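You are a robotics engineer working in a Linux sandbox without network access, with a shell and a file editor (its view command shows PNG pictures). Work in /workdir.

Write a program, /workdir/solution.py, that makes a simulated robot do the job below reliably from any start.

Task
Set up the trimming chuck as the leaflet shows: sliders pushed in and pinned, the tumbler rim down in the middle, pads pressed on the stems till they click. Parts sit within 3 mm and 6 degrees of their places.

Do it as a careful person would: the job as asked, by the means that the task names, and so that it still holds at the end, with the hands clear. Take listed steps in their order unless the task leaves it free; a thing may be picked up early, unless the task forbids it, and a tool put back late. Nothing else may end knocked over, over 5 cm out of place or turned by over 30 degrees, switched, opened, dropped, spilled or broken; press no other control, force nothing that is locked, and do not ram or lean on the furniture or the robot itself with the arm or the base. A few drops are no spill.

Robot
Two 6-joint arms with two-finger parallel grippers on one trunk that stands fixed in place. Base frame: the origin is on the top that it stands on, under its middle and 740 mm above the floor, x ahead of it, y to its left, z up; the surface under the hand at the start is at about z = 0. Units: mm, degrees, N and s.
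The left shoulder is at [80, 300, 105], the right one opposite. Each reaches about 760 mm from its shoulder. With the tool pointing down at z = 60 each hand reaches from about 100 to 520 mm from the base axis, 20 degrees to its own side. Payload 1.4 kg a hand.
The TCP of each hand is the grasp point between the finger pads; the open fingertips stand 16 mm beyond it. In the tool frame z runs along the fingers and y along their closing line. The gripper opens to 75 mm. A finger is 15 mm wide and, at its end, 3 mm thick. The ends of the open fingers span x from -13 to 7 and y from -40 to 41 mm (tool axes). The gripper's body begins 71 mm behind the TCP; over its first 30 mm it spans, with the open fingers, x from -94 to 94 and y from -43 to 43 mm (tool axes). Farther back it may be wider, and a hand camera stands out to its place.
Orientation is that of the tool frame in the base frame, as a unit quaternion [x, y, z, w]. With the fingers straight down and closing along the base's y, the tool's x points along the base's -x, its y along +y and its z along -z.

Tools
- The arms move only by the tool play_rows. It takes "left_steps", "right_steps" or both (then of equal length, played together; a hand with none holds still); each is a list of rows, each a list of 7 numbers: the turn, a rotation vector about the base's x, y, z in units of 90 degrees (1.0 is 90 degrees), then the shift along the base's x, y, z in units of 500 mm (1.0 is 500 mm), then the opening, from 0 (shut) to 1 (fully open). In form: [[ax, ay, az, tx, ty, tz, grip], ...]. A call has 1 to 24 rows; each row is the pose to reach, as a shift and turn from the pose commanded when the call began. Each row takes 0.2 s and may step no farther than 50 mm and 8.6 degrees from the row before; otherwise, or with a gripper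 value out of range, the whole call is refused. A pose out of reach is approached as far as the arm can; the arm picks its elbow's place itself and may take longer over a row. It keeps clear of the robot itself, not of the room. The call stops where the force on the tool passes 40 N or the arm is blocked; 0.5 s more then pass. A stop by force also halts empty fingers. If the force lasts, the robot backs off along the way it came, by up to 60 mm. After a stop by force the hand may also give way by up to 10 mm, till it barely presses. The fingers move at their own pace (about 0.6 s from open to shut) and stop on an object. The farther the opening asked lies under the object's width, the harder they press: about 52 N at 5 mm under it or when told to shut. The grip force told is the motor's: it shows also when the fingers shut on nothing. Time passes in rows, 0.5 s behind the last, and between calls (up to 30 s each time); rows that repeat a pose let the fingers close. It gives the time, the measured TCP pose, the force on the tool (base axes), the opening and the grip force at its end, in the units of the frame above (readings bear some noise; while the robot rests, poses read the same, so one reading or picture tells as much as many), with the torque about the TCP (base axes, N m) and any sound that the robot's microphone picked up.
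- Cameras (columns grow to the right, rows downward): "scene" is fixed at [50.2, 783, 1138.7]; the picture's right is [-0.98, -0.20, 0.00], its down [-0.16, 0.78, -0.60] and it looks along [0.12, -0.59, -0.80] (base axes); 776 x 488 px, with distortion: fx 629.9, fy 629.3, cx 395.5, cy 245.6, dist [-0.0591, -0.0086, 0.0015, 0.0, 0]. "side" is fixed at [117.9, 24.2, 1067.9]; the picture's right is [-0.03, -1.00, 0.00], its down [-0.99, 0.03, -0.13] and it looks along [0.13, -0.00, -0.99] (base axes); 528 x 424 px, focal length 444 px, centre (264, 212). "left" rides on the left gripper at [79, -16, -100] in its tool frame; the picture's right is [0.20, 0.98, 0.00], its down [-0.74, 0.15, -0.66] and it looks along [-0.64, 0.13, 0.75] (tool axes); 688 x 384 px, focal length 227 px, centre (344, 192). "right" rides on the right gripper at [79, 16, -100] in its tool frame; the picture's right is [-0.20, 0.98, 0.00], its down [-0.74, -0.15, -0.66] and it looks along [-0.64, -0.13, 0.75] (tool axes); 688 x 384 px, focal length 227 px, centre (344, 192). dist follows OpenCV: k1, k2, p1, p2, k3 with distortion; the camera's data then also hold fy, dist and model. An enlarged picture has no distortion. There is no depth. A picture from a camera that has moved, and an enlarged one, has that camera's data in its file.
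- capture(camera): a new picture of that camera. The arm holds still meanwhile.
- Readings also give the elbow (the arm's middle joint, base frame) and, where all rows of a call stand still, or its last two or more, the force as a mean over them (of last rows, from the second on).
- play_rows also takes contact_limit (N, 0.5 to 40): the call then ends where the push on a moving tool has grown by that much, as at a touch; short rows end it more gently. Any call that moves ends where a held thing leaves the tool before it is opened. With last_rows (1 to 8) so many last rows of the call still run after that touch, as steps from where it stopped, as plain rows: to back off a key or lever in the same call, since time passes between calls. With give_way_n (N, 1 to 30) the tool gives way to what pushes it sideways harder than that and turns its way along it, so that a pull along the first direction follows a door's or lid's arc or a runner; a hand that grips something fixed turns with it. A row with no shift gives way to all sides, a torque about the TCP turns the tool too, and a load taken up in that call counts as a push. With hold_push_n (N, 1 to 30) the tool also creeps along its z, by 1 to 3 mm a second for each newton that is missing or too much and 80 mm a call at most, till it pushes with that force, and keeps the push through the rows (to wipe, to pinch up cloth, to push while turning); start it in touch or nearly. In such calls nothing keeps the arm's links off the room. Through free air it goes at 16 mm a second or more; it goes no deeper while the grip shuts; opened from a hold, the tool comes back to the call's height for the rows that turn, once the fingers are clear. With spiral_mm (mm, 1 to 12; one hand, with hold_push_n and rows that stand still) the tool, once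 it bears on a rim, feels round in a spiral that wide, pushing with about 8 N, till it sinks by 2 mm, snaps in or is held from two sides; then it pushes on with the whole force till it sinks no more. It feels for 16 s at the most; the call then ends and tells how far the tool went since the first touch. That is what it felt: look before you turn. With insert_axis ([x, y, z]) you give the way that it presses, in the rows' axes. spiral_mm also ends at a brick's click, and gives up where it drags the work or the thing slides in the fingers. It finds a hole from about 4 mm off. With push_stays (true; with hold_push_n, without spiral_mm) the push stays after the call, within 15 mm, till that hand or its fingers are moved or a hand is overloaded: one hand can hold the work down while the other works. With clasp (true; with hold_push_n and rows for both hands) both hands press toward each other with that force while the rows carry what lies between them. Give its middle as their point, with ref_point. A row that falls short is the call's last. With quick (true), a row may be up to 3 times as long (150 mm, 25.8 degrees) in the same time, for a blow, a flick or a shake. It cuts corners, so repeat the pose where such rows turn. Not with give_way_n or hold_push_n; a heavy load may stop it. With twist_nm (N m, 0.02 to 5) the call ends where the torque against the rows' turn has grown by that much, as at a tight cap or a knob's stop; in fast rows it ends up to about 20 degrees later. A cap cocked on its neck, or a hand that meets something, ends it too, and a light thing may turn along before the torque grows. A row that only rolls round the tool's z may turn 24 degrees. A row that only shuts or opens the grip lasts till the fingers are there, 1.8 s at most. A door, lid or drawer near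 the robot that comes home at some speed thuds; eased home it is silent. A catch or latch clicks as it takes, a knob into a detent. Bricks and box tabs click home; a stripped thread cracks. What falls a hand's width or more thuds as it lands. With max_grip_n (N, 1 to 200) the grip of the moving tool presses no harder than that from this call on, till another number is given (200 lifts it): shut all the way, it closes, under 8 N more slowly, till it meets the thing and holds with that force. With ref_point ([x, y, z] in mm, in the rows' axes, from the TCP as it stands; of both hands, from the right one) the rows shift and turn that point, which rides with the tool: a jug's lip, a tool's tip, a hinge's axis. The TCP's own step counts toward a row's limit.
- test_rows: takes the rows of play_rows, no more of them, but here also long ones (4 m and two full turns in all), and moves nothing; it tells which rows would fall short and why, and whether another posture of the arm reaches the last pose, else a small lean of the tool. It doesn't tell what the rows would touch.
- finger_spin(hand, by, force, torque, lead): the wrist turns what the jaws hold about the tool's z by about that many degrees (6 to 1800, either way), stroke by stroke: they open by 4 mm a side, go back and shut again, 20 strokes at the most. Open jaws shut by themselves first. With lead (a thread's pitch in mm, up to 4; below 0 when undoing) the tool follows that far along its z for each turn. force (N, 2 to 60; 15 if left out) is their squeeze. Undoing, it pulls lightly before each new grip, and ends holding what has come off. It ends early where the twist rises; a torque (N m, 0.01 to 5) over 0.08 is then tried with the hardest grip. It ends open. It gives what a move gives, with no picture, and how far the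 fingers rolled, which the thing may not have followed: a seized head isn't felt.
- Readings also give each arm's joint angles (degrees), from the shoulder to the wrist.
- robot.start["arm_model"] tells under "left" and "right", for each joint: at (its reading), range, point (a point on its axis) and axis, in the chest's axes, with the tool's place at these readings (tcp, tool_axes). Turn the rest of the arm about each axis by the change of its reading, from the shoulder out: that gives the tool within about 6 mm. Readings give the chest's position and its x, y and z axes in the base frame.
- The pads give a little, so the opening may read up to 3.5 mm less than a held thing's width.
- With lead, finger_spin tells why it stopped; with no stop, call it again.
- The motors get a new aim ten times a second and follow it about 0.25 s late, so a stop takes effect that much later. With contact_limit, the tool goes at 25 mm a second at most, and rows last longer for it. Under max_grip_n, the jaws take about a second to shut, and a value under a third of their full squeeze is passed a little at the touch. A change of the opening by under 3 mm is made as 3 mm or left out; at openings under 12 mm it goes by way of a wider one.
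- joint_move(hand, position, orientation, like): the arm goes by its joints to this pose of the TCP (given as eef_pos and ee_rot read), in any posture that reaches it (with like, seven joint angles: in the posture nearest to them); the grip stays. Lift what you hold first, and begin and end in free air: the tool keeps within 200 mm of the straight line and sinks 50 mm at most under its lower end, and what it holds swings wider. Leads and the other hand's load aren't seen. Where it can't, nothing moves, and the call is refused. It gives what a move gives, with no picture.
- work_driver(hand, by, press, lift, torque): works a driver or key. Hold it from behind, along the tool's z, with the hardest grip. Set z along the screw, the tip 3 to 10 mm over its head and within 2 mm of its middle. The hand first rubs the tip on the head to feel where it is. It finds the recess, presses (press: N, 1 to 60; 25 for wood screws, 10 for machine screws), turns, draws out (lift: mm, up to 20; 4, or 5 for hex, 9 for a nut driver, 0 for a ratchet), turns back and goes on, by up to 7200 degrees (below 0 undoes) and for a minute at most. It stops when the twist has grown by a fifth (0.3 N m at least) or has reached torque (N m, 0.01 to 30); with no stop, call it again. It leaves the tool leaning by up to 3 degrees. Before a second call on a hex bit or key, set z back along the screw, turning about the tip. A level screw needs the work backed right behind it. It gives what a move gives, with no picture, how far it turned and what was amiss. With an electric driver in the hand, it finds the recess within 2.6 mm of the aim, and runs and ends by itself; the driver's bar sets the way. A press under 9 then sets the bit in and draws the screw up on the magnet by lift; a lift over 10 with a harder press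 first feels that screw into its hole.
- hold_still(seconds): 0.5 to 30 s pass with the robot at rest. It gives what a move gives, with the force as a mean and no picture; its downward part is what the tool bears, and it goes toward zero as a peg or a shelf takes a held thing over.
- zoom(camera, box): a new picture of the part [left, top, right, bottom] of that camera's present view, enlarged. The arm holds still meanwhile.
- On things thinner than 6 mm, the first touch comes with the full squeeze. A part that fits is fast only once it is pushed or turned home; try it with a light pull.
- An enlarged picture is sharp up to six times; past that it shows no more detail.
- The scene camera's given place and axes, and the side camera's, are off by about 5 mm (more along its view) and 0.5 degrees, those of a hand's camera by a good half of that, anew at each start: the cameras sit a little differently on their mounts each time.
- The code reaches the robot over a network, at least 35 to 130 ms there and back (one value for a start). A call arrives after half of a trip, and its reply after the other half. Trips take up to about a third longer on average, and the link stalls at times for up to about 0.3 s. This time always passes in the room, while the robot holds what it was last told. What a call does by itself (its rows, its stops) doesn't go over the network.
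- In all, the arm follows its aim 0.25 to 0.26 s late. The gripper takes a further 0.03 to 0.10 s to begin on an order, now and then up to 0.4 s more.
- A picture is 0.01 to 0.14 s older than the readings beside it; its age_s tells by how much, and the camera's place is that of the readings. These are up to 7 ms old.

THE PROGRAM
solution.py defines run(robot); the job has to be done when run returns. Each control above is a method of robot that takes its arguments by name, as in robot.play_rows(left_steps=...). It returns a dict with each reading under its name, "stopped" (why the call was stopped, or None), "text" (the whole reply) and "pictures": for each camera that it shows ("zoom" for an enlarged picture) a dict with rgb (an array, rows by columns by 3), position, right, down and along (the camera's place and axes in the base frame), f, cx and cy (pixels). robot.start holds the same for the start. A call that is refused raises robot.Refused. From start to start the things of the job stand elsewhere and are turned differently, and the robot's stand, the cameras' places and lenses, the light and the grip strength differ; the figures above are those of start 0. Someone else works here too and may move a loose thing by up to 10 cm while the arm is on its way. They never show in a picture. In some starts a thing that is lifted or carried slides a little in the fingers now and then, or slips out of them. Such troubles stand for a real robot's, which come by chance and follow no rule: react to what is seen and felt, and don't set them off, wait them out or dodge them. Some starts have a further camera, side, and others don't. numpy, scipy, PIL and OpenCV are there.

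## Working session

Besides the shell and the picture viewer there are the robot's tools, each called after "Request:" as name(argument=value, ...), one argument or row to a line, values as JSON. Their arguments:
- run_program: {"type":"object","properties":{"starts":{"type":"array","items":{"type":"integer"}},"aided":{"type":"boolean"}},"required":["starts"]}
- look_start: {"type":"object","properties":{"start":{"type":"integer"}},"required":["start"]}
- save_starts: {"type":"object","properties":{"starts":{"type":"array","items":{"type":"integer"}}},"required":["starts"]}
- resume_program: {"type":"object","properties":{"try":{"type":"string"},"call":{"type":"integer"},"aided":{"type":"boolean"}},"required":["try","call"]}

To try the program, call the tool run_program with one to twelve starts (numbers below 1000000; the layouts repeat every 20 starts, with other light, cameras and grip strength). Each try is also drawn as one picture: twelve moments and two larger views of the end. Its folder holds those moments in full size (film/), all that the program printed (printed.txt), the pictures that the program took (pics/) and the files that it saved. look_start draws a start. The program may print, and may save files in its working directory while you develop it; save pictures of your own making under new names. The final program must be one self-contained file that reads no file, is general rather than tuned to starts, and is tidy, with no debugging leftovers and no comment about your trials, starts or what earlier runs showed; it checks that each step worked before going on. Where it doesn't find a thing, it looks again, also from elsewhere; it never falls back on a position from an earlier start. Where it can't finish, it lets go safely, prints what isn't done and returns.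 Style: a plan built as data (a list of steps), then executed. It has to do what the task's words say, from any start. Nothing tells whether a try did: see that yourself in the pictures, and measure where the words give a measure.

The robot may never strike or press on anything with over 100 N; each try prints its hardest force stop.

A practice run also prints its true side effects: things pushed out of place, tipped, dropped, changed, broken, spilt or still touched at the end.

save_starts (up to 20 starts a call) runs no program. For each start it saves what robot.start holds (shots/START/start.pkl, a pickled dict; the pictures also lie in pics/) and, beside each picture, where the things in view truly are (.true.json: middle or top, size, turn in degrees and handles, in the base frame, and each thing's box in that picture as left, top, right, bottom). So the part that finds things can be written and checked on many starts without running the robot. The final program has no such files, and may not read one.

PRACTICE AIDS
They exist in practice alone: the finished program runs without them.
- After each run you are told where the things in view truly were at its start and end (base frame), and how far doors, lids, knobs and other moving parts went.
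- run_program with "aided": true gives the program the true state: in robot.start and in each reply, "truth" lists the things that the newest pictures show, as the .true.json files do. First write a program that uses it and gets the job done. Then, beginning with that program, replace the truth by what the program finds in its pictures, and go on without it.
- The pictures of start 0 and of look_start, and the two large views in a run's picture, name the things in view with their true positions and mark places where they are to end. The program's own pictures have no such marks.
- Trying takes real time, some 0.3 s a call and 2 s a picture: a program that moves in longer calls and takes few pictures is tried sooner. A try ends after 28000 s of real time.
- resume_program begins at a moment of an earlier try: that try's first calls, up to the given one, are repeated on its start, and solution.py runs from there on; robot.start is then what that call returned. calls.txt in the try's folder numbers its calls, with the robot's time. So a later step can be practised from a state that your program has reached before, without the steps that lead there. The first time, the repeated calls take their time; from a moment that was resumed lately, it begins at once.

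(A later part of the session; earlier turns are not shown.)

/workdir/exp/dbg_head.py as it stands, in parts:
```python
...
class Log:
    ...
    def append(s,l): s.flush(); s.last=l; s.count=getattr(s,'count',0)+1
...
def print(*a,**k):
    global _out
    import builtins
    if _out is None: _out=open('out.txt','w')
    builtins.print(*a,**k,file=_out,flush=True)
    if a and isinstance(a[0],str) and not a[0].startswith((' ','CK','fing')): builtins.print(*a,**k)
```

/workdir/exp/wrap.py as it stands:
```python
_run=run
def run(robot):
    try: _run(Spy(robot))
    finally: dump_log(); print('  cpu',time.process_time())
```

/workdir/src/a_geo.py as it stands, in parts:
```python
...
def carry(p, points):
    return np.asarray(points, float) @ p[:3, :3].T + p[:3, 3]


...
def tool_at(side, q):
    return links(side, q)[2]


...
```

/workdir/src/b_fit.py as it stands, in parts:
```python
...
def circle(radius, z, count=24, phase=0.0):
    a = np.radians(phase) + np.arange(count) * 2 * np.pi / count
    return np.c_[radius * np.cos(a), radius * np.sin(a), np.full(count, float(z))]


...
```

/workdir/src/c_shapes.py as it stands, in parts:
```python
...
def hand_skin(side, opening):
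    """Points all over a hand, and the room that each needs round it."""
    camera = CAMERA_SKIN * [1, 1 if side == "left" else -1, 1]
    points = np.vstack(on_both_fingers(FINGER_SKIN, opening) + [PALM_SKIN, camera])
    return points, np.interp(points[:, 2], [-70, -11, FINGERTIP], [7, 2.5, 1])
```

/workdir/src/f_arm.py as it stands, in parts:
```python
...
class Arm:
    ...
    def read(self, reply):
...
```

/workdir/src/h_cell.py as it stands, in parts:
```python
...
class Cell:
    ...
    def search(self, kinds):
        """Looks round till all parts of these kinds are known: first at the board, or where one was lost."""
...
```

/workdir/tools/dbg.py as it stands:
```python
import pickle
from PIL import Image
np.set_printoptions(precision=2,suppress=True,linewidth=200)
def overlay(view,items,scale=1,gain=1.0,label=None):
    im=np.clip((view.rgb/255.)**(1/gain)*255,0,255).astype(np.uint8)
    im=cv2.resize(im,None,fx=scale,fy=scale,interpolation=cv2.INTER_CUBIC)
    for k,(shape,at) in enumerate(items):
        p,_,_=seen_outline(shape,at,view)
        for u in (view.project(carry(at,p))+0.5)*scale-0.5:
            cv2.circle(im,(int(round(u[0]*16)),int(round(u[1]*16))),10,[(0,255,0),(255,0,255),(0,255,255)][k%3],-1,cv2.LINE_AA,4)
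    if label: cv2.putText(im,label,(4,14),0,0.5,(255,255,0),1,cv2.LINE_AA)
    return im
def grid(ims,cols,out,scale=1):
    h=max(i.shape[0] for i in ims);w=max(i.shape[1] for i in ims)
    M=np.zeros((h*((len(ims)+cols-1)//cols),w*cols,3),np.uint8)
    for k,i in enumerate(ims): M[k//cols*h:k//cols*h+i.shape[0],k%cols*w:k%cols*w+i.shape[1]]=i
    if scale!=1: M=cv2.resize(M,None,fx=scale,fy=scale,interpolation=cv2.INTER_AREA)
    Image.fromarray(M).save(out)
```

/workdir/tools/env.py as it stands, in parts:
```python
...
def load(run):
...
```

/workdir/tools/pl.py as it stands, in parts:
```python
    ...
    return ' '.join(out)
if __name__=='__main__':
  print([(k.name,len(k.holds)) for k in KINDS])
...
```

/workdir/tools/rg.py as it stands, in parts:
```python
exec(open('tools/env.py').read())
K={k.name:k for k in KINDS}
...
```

```bash
cd /workdir; python - <<'E'
import pickle,re,collections
P=pickle.load(open('runs/023_start0/probe.pkl','rb'))
c=collections.Counter(); ex={}
for s,path,g,t in P:
    for why in set(re.findall(r'rows? [\d, and-]+: ([^;)]*)',t)) or [t[:40]]:
        k=re.sub(r'[-\d.]+','#',why); c[k]+=1; ex.setdefault(k,t)
for k,v in c.most_common(8): print(v,k,'|||',ex[k][:520].replace('\n',' / '),'\n')
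E
```

```text
650 every row is in reach ||| every row is in reach 

333 the arm would meet the robot's body ||| left hand would fall short: row 8 (row 8: the arm would meet the robot's body; short by 4.0 mm and 1.0 degrees; no clear posture reaches the last pose from here; it does with the tool turned by [-4.0, 14.0, -2.0] degrees about the base axes) 

115 joint # at its end (# is at the shoulder ||| right hand would fall short: row 4 (row 4: joint 4 at its end (1 is at the shoulder); short by 70.0 mm and 252.0 degrees; another posture of the arm reaches the last pose) 

2 joint #, # at its end (# is at the shoulder ||| left hand would fall short: row 6, 7, 8 (row 6: joint 4, 6 at its end (1 is at the shoulder); short by 45.0 mm and 156.0 degrees; no clear posture reaches the last pose from here) 
```

```bash
cd /workdir; cat > /tmp/p1.py <<'E'
exec(open('tools/env.py').read())
import re
P=pickle.load(open('runs/023_start0/probe.pkl','rb'))
S=[]
for s,path,g,t in P:
    if 'joint' in t.split('posture')[0]: continue
    m=re.search(r'short: row ([\d, ]+)\(',t); rows=[int(x) for x in re.findall(r'\d+',m.group(1))] if m else []
    for k in range(3,8):
        if k+1 in rows: S.append((s,path[k],g,1)); break
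        S.append((s,path[k],g,0))
def pts(s,q,g):
    p=carry(tool_at(s,q),hand_skin(s,round(g*75))[0][::3]); return p*[1,1 if s=='left' else -1,1]
print(len(S),sum(x[3] for x in S))
pickle.dump(S,open('/tmp/S.pkl','wb'))
if __name__=='__main__':
  G=np.zeros((60,80,40)); B=np.zeros_like(G)
  def ix(p):
    i=np.floor((p-[-200,-200,-20])/10).astype(int); ok=((i>=0)&(i<G.shape)).all(1); return tuple(i[ok].T)
  for s,q,g,y in S:
    if not y: G[ix(pts(s,q,g))]+=1
  for s,q,g,y in S:
    if y: B[ix(pts(s,q,g))]+=1
  ims=[]
  for z0,z1 in ((2,8),(8,13),(13,19),(19,28)):
    g=G[:,:,z0:z1].sum(2); b=B[:,:,z0:z1].sum(2)
    im=np.dstack([(b>0)*255,(g>0)*255,(g>0)*255]).astype(np.uint8); im=cv2.resize(im,None,fx=7,fy=7,interpolation=0)
    for c in ((0,0),(60,300)): cv2.circle(im,(int((c[1]+200)*.7),int((c[0]+200)*.7)),35,(0,0,255),1)
    cv2.putText(im,'z %d..%d'%(z0*10-20,z1*10-20),(5,15),0,.5,(255,255,0)); ims.append(im)
  grid(ims,2,'v/a.png',1)
E
python /tmp/p1.py
```

```text
4740 333
```

View /workdir/v/a.png

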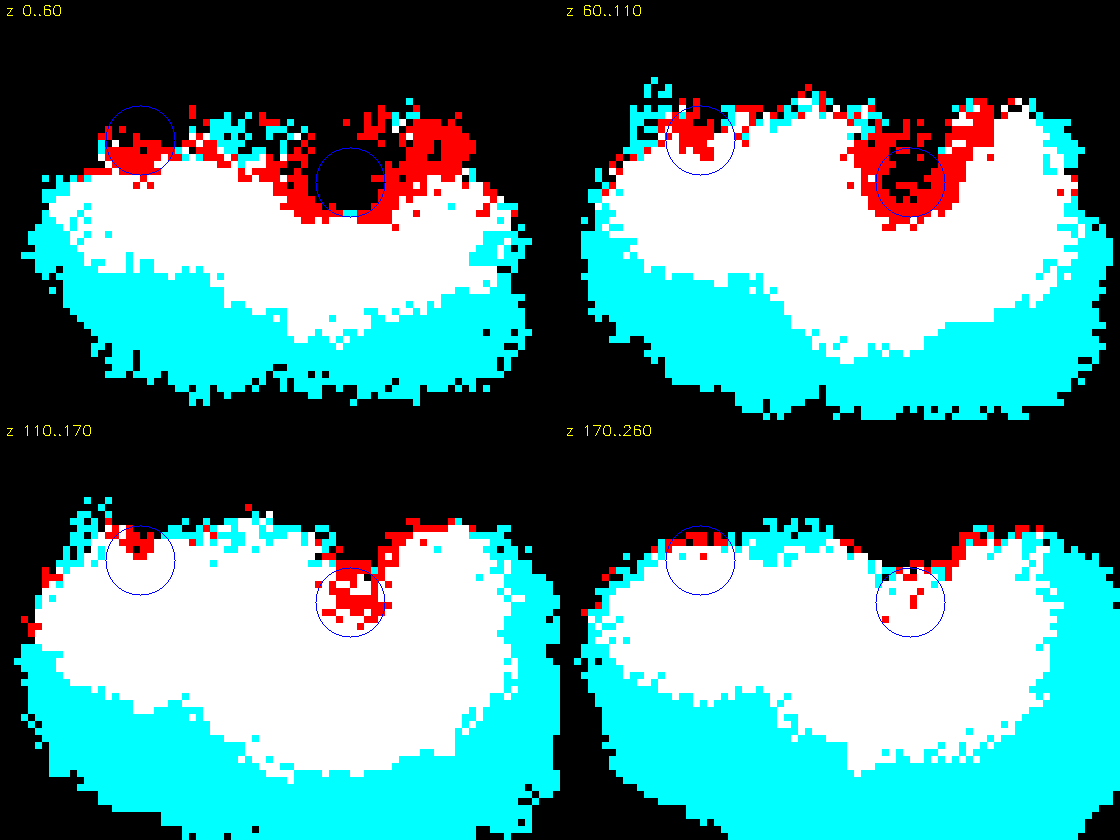

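```bash
cd /workdir; wc -l src/*.py exp/dbg_head.py exp/wrap.py; cat /tmp/p1.py
```

```text
   136 src/a_geo.py
   352 src/b_fit.py
   132 src/c_shapes.py
   133 src/c_xparts.py
    86 src/d_cal.py
   213 src/e_find.py
   174 src/f_arm.py
    88 src/g_room.py
   300 src/h_cell.py
   194 src/i_plan.py
   289 src/j_work.py
    56 src/k_main.py
    58 exp/dbg_head.py
     4 exp/wrap.py
  2215 total
exec(open('tools/env.py').read())
import re
P=pickle.load(open('runs/023_start0/probe.pkl','rb'))
S=[]
for s,path,g,t in P:
    if 'joint' in t.split('posture')[0]: continue
    m=re.search(r'short: row ([\d, ]+)\(',t); rows=[int(x) for x in re.findall(r'\d+',m.group(1))] if m else []
    for k in range(3,8):
        if k+1 in rows: S.append((s,path[k],g,1)); break
        S.append((s,path[k],g,0))
def pts(s,q,g):
    p=carry(tool_at(s,q),hand_skin(s,round(g*75))[0][::3]); return p*[1,1 if s=='left' else -1,1]
print(len(S),sum(x[3] for x in S))
pickle.dump(S,open('/tmp/S.pkl','wb'))
if __name__=='__main__':
  G=np.zeros((60,80,40)); B=np.zeros_like(G)
  def ix(p):
    i=np.floor((p-[-200,-200,-20])/10).astype(int); ok=((i>=0)&(i<G.shape)).all(1); return tuple(i[ok].T)
  for s,q,g,y in S:
    if not y: G[ix(pts(s,q,g))]+=1
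  for s,q,g,y in S:
    if y: B[ix(pts(s,q,g))]+=1
  ims=[]
  for z0,z1 in ((2,8),(8,13),(13,19),(19,28)):
    g=G[:,:,z0:z1].sum(2); b=B[:,:,z0:z1].sum(2)
    im=np.dstack([(b>0)*255,(g>0)*255,(g>0)*255]).astype(np.uint8); im=cv2.resize(im,None,fx=7,fy=7,interpolation=0)
    for c in ((0,0),(60,300)): cv2.circle(im,(int((c[1]+200)*.7),int((c[0]+200)*.7)),35,(0,0,255),1)
    cv2.putText(im,'z %d..%d'%(z0*10-20,z1*10-20),(5,15),0,.5,(255,255,0)); ims.append(im)
  grid(ims,2,'v/a.png',1)
```

```bash
cd /workdir; cat src/a_geo.py src/g_room.py
```

```text
import copy
import functools
import itertools
import math

import cv2
import numpy as np
from scipy.spatial import ConvexHull
from scipy.spatial.transform import Rotation

X, Y, Z = np.eye(3)
HERE = np.eye(4)


# ---------------------------------------------------------------- poses

def unit(v):
    v = np.asarray(v, float)
    return v / max(np.linalg.norm(v), 1e-12)


def turn(vector):
    """Rotation matrix of a rotation vector in radians."""
    return cv2.Rodrigues(np.asarray(vector, float))[0]


def about(axis, degrees):
    return turn(unit(axis) * math.radians(degrees))


def turn_vector(matrix):
    return Rotation.from_matrix(matrix[:3, :3]).as_rotvec()


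def pose(rotation=None, place=(0, 0, 0)):
    out = np.eye(4)
    if rotation is not None:
        out[:3, :3] = rotation
    out[:3, 3] = place
    return out


def inverse(p):
    return pose(p[:3, :3].T, -p[:3, :3].T @ p[:3, 3])


def carry(p, points):
    return np.asarray(points, float) @ p[:3, :3].T + p[:3, 3]


def shifted(p, by):
    return pose(p[:3, :3], p[:3, 3] + by)


def apart(a, b):
    """Distance (mm) and angle (degrees) between two poses."""
    cosine = (np.trace(a[:3, :3].T @ b[:3, :3]) - 1) / 2
    return np.linalg.norm(a[:3, 3] - b[:3, 3]), math.degrees(math.acos(np.clip(cosine, -1, 1)))


def between(a, b, share):
    rotation = turn(share * turn_vector(b[:3, :3] @ a[:3, :3].T)) @ a[:3, :3]
    return pose(rotation, a[:3, 3] + share * (b[:3, 3] - a[:3, 3]))


def angle(a, b):
    return math.degrees(math.acos(np.clip(unit(a) @ unit(b), -1, 1)))


def onto(a, b):
    """The least rotation that takes direction a to direction b."""
    axis = np.cross(unit(a), unit(b))
    if np.linalg.norm(axis) < 1e-9:
        axis = np.cross(a, X if abs(unit(a)[0]) < 0.9 else Y)
    return about(axis, angle(a, b))


# ---------------------------------------------------------------- arm kinematics
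# Joints in radians: yaw, shoulder, elbow, wrist pitch, wrist swing, roll.

ARM_FOOT = {"left": np.array([60.0, 300.0, 105.0]), "right": np.array([60.0, -300.0, 105.0])}
SHOULDER_OUT, UPPER_ARM, FOREARM, WRIST_DROP = 20.0, 264.0, np.array([245.0, 0.0, 60.0]), 74.0
WRIST_TO_TCP = np.array([44.0, 0.0, 166.3])
TOOL_DOWN = np.diag([-1.0, 1.0, -1.0])
JOINT_RANGE = {"left": np.radians([[-173, 148], [-88, 118], [-88, 85], [-178, -2], [-88, 88], [-118, 118]]),
               "right": np.radians([[-148, 173], [-88, 118], [-88, 85], [-178, -2], [-88, 88], [-118, 118]])}


def links(side, q):
    """Points on the six joints' axes, these axes, and the tool's pose."""
    r1 = turn(Z * q[0])
    r2 = r1 @ turn(Y * q[1])
    r3 = r2 @ turn(Y * q[2])
    r4 = r3 @ turn(Y * q[3])
    r5 = r4 @ turn(X * q[4])
    tool = r5 @ turn(Z * q[5]) @ TOOL_DOWN
    shoulder = ARM_FOOT[side] + r1[:, 0] * SHOULDER_OUT
    elbow = shoulder + r2[:, 2] * UPPER_ARM
    knuckle = elbow + r3 @ FOREARM
    wrist = knuckle - r4[:, 2] * WRIST_DROP
    points = np.array([ARM_FOOT[side], shoulder, elbow, knuckle, wrist, wrist])
    axes = np.array([Z, r1[:, 1], r1[:, 1], r1[:, 1], r4[:, 0], r5[:, 2]])
    return points, axes, pose(tool, wrist + tool @ WRIST_TO_TCP)


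def tool_at(side, q):
    return links(side, q)[2]


def joints_for(side, p):
    """The elbow-up joint angles of a tool pose, or of each in a list; not a number beyond the arm's length."""
    wx, wy, wz = (p[..., :3, 3] - p[..., :3, :3] @ WRIST_TO_TCP - ARM_FOOT[side]).T
    yaw = np.arctan2(wy, wx)
    x, y, z = (p[..., :3, :3] @ TOOL_DOWN).T.swapaxes(0, 1)
    ahead, across = x * np.cos(yaw) + y * np.sin(yaw), y * np.cos(yaw) - x * np.sin(yaw)
    swing = np.arcsin(np.clip(-across[2], -1, 1))
    pitch, roll = np.arctan2(ahead[2], z[2]), np.arctan2(across[0], across[1])
    out = np.hypot(wx, wy) - SHOULDER_OUT + WRIST_DROP * np.sin(pitch)
    up = wz + WRIST_DROP * np.cos(pitch)
    span, fore = np.hypot(out, up), math.hypot(FOREARM[0], FOREARM[2])
    span = np.where((span > 40) & (span < UPPER_ARM + fore), span, np.nan)
    shoulder = np.arctan2(out, up) - np.arccos((span ** 2 + UPPER_ARM ** 2 - fore ** 2) / (2 * span * UPPER_ARM))
    fore_lean = np.arctan2(out - UPPER_ARM * np.sin(shoulder), up - UPPER_ARM * np.cos(shoulder))
    elbow = fore_lean - math.atan2(FOREARM[0], FOREARM[2]) - shoulder
    return np.array([yaw, shoulder, elbow, pitch - shoulder - elbow, swing, roll]).T


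def slack(side, q):
    """Degrees by which the joint nearest to its end stays inside its range."""
    low, high = JOINT_RANGE[side].T
    return np.fmax(np.degrees(np.minimum(q - low, high - q).min(-1)), -99)


def hand_pose(place, heading, lean=0.0):
    """A tool pose with the camera behind the heading and the fingers leaning ahead by lean."""
    return pose(about(Z, heading) @ about(Y, -lean) @ TOOL_DOWN, place)


# ---------------------------------------------------------------- keeping clear

OTHER_UPPER_ARM = {side: links(other, PARKED[other])[0][1:3] for side, other in itertools.permutations(PARKED)}


class Obstacles:
    """Placed shapes that an arm has to keep clear of."""

    def __init__(self, placed):
        self.planes, middles, halves = [], [], []
        for shape, at, grown in placed:
            for block in shape.blocks:
                normals = block.planes[:, :3] @ at[:3, :3].T
                self.planes.append((normals, block.planes[:, 3] - normals @ at[:3, 3] - grown))
                corners = carry(at, block.corners)
                middles.append((corners.max(0) + corners.min(0)) / 2)
                halves.append((corners.max(0) - corners.min(0)) / 2 + grown)
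        self.middles, self.halves = np.array(middles), np.array(halves)

    def room(self, points, needs, enough=12.0):
        """The least room that any point has beyond what it needs, counted up to enough."""
        reach = needs.max() + enough
        low, high = points.min(0), points.max(0)
        near = (abs(self.middles - (low + high) / 2) < self.halves + (high - low) / 2 + reach).all(1)
        for k in np.flatnonzero(near):
            normals, offsets = self.planes[k]
            gaps = np.maximum((abs(points - self.middles[k]) - self.halves[k]).max(1), -50) - needs
            close = gaps < enough
            if close.any():
                enough = min(enough, np.maximum((points[close] @ normals.T + offsets).max(1) - needs[close], gaps[close]).min())
        return enough

    def hand_room(self, arm, q, opening, load=None, enough=12.0):
        """The room round an arm at these readings, and round what it carries (points in the tool frame)."""
        (_, shoulder, elbow, knuckle, wrist, _), axes, tool = arm.calibration.links(q)
        points, needs = hand_skin(arm.side, round(opening))
        points = carry(tool, points)
        for group in (points[:, 2] < 60, points[:, 2] >= 60):
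            if group.any():
                enough = self.room(points[group], needs[group], enough)
        for start, end in ((shoulder, elbow), carry(arm.calibration.base, OTHER_UPPER_ARM[arm.side])):
            along = np.clip((points[::3] - start) @ (end - start) / UPPER_ARM ** 2, 0, 1)
            enough = min(enough, np.linalg.norm(points[::3] - start - np.outer(along, end - start), axis=1).min() - 50)
        limbs = np.vstack([np.linspace(elbow, knuckle, 7), wrist, wrist + 45 * axes[4]])
        enough = self.room(limbs, np.full(len(limbs), 48.0), enough)
        if load is not None:
            enough = self.room(carry(tool, load), np.ones(len(load)), enough)
        return enough


LIFTS = np.radians([(0, *lift, 0, 0) for lift in ((-7, 0, 3), (-14, 0, 6), (0, -12, 8), (-18, 12, 4), (-24, 0, 8),
                                                  (0, -25, 16), (-30, 18, 4), (-38, 8, 8))])
DODGES = np.random.default_rng(0).normal((0, -0.1, -0.25, 0, 0, 0), (0.15, 0.25, 0.25, 0.3, 0.3, 0.4), (200, 6))
SWEEP = np.array([450, 450, 350, 250, 200, 130])


def route(arm, goal, obstacles, overhead):
    """Joint angles that lead an arm, with what it holds, to the goal through free air; None where none are found.

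    It rises, crosses and comes down. A long crossing clears the overhead obstacles as well if it can.
    Where no plain lift serves, it tries ways out in all directions."""
    opening, load = max(arm.grip, arm.width()), arm.load and arm.load.skin_in_hand()
    low, high = (JOINT_RANGE[arm.side] + [0.05, -0.05]).T
    low[1] = math.radians(-45)
    start, end = tuple(arm.q), tuple(goal)
    tight = {q: min(obstacles.hand_room(arm, np.array(q), opening, load) - 1, 10) for q in (start, end)}

    @functools.lru_cache(None)
    def clear(first, last, things):
        a, b = np.array(first), np.array(last)
        count = int(abs(b - a) @ SWEEP / 18) + 1
        coarse_first = sorted(range(1, count + 1), key=lambda k: -(k & -k))
        return all(things.hand_room(arm, a + k / count * (b - a), opening, load)
                   >= min(10, tight.get(first, 10) + k, tight.get(last, 10) + count - k) for k in coarse_first)

    def ways_out(q, lifts):
        vias = [tuple(np.clip(q + lift, low, high)) for lift in lifts] + [(q[0], *PARKED[arm.side][1:])]
        return [q] + [via for via in vias if clear(q, via, obstacles)][:25]

    far = apart(arm.tool(), arm.tool(goal))[0] > 90
    for lifts, crossing in [(LIFTS, overhead)] * bool(far) + [(LIFTS, obstacles), (DODGES, obstacles)]:
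        ups, downs = ways_out(start, lifts), ways_out(end, lifts)
        for i, k in sorted(itertools.product(range(len(ups)), range(len(downs))), key=lambda pair: max(pair) + sum(pair)):
            if clear(ups[i], downs[k], crossing):
                return [np.array(q) for q in [ups[i]] * bool(i) + [downs[k]] * bool(k)] + [goal]
    return None
```

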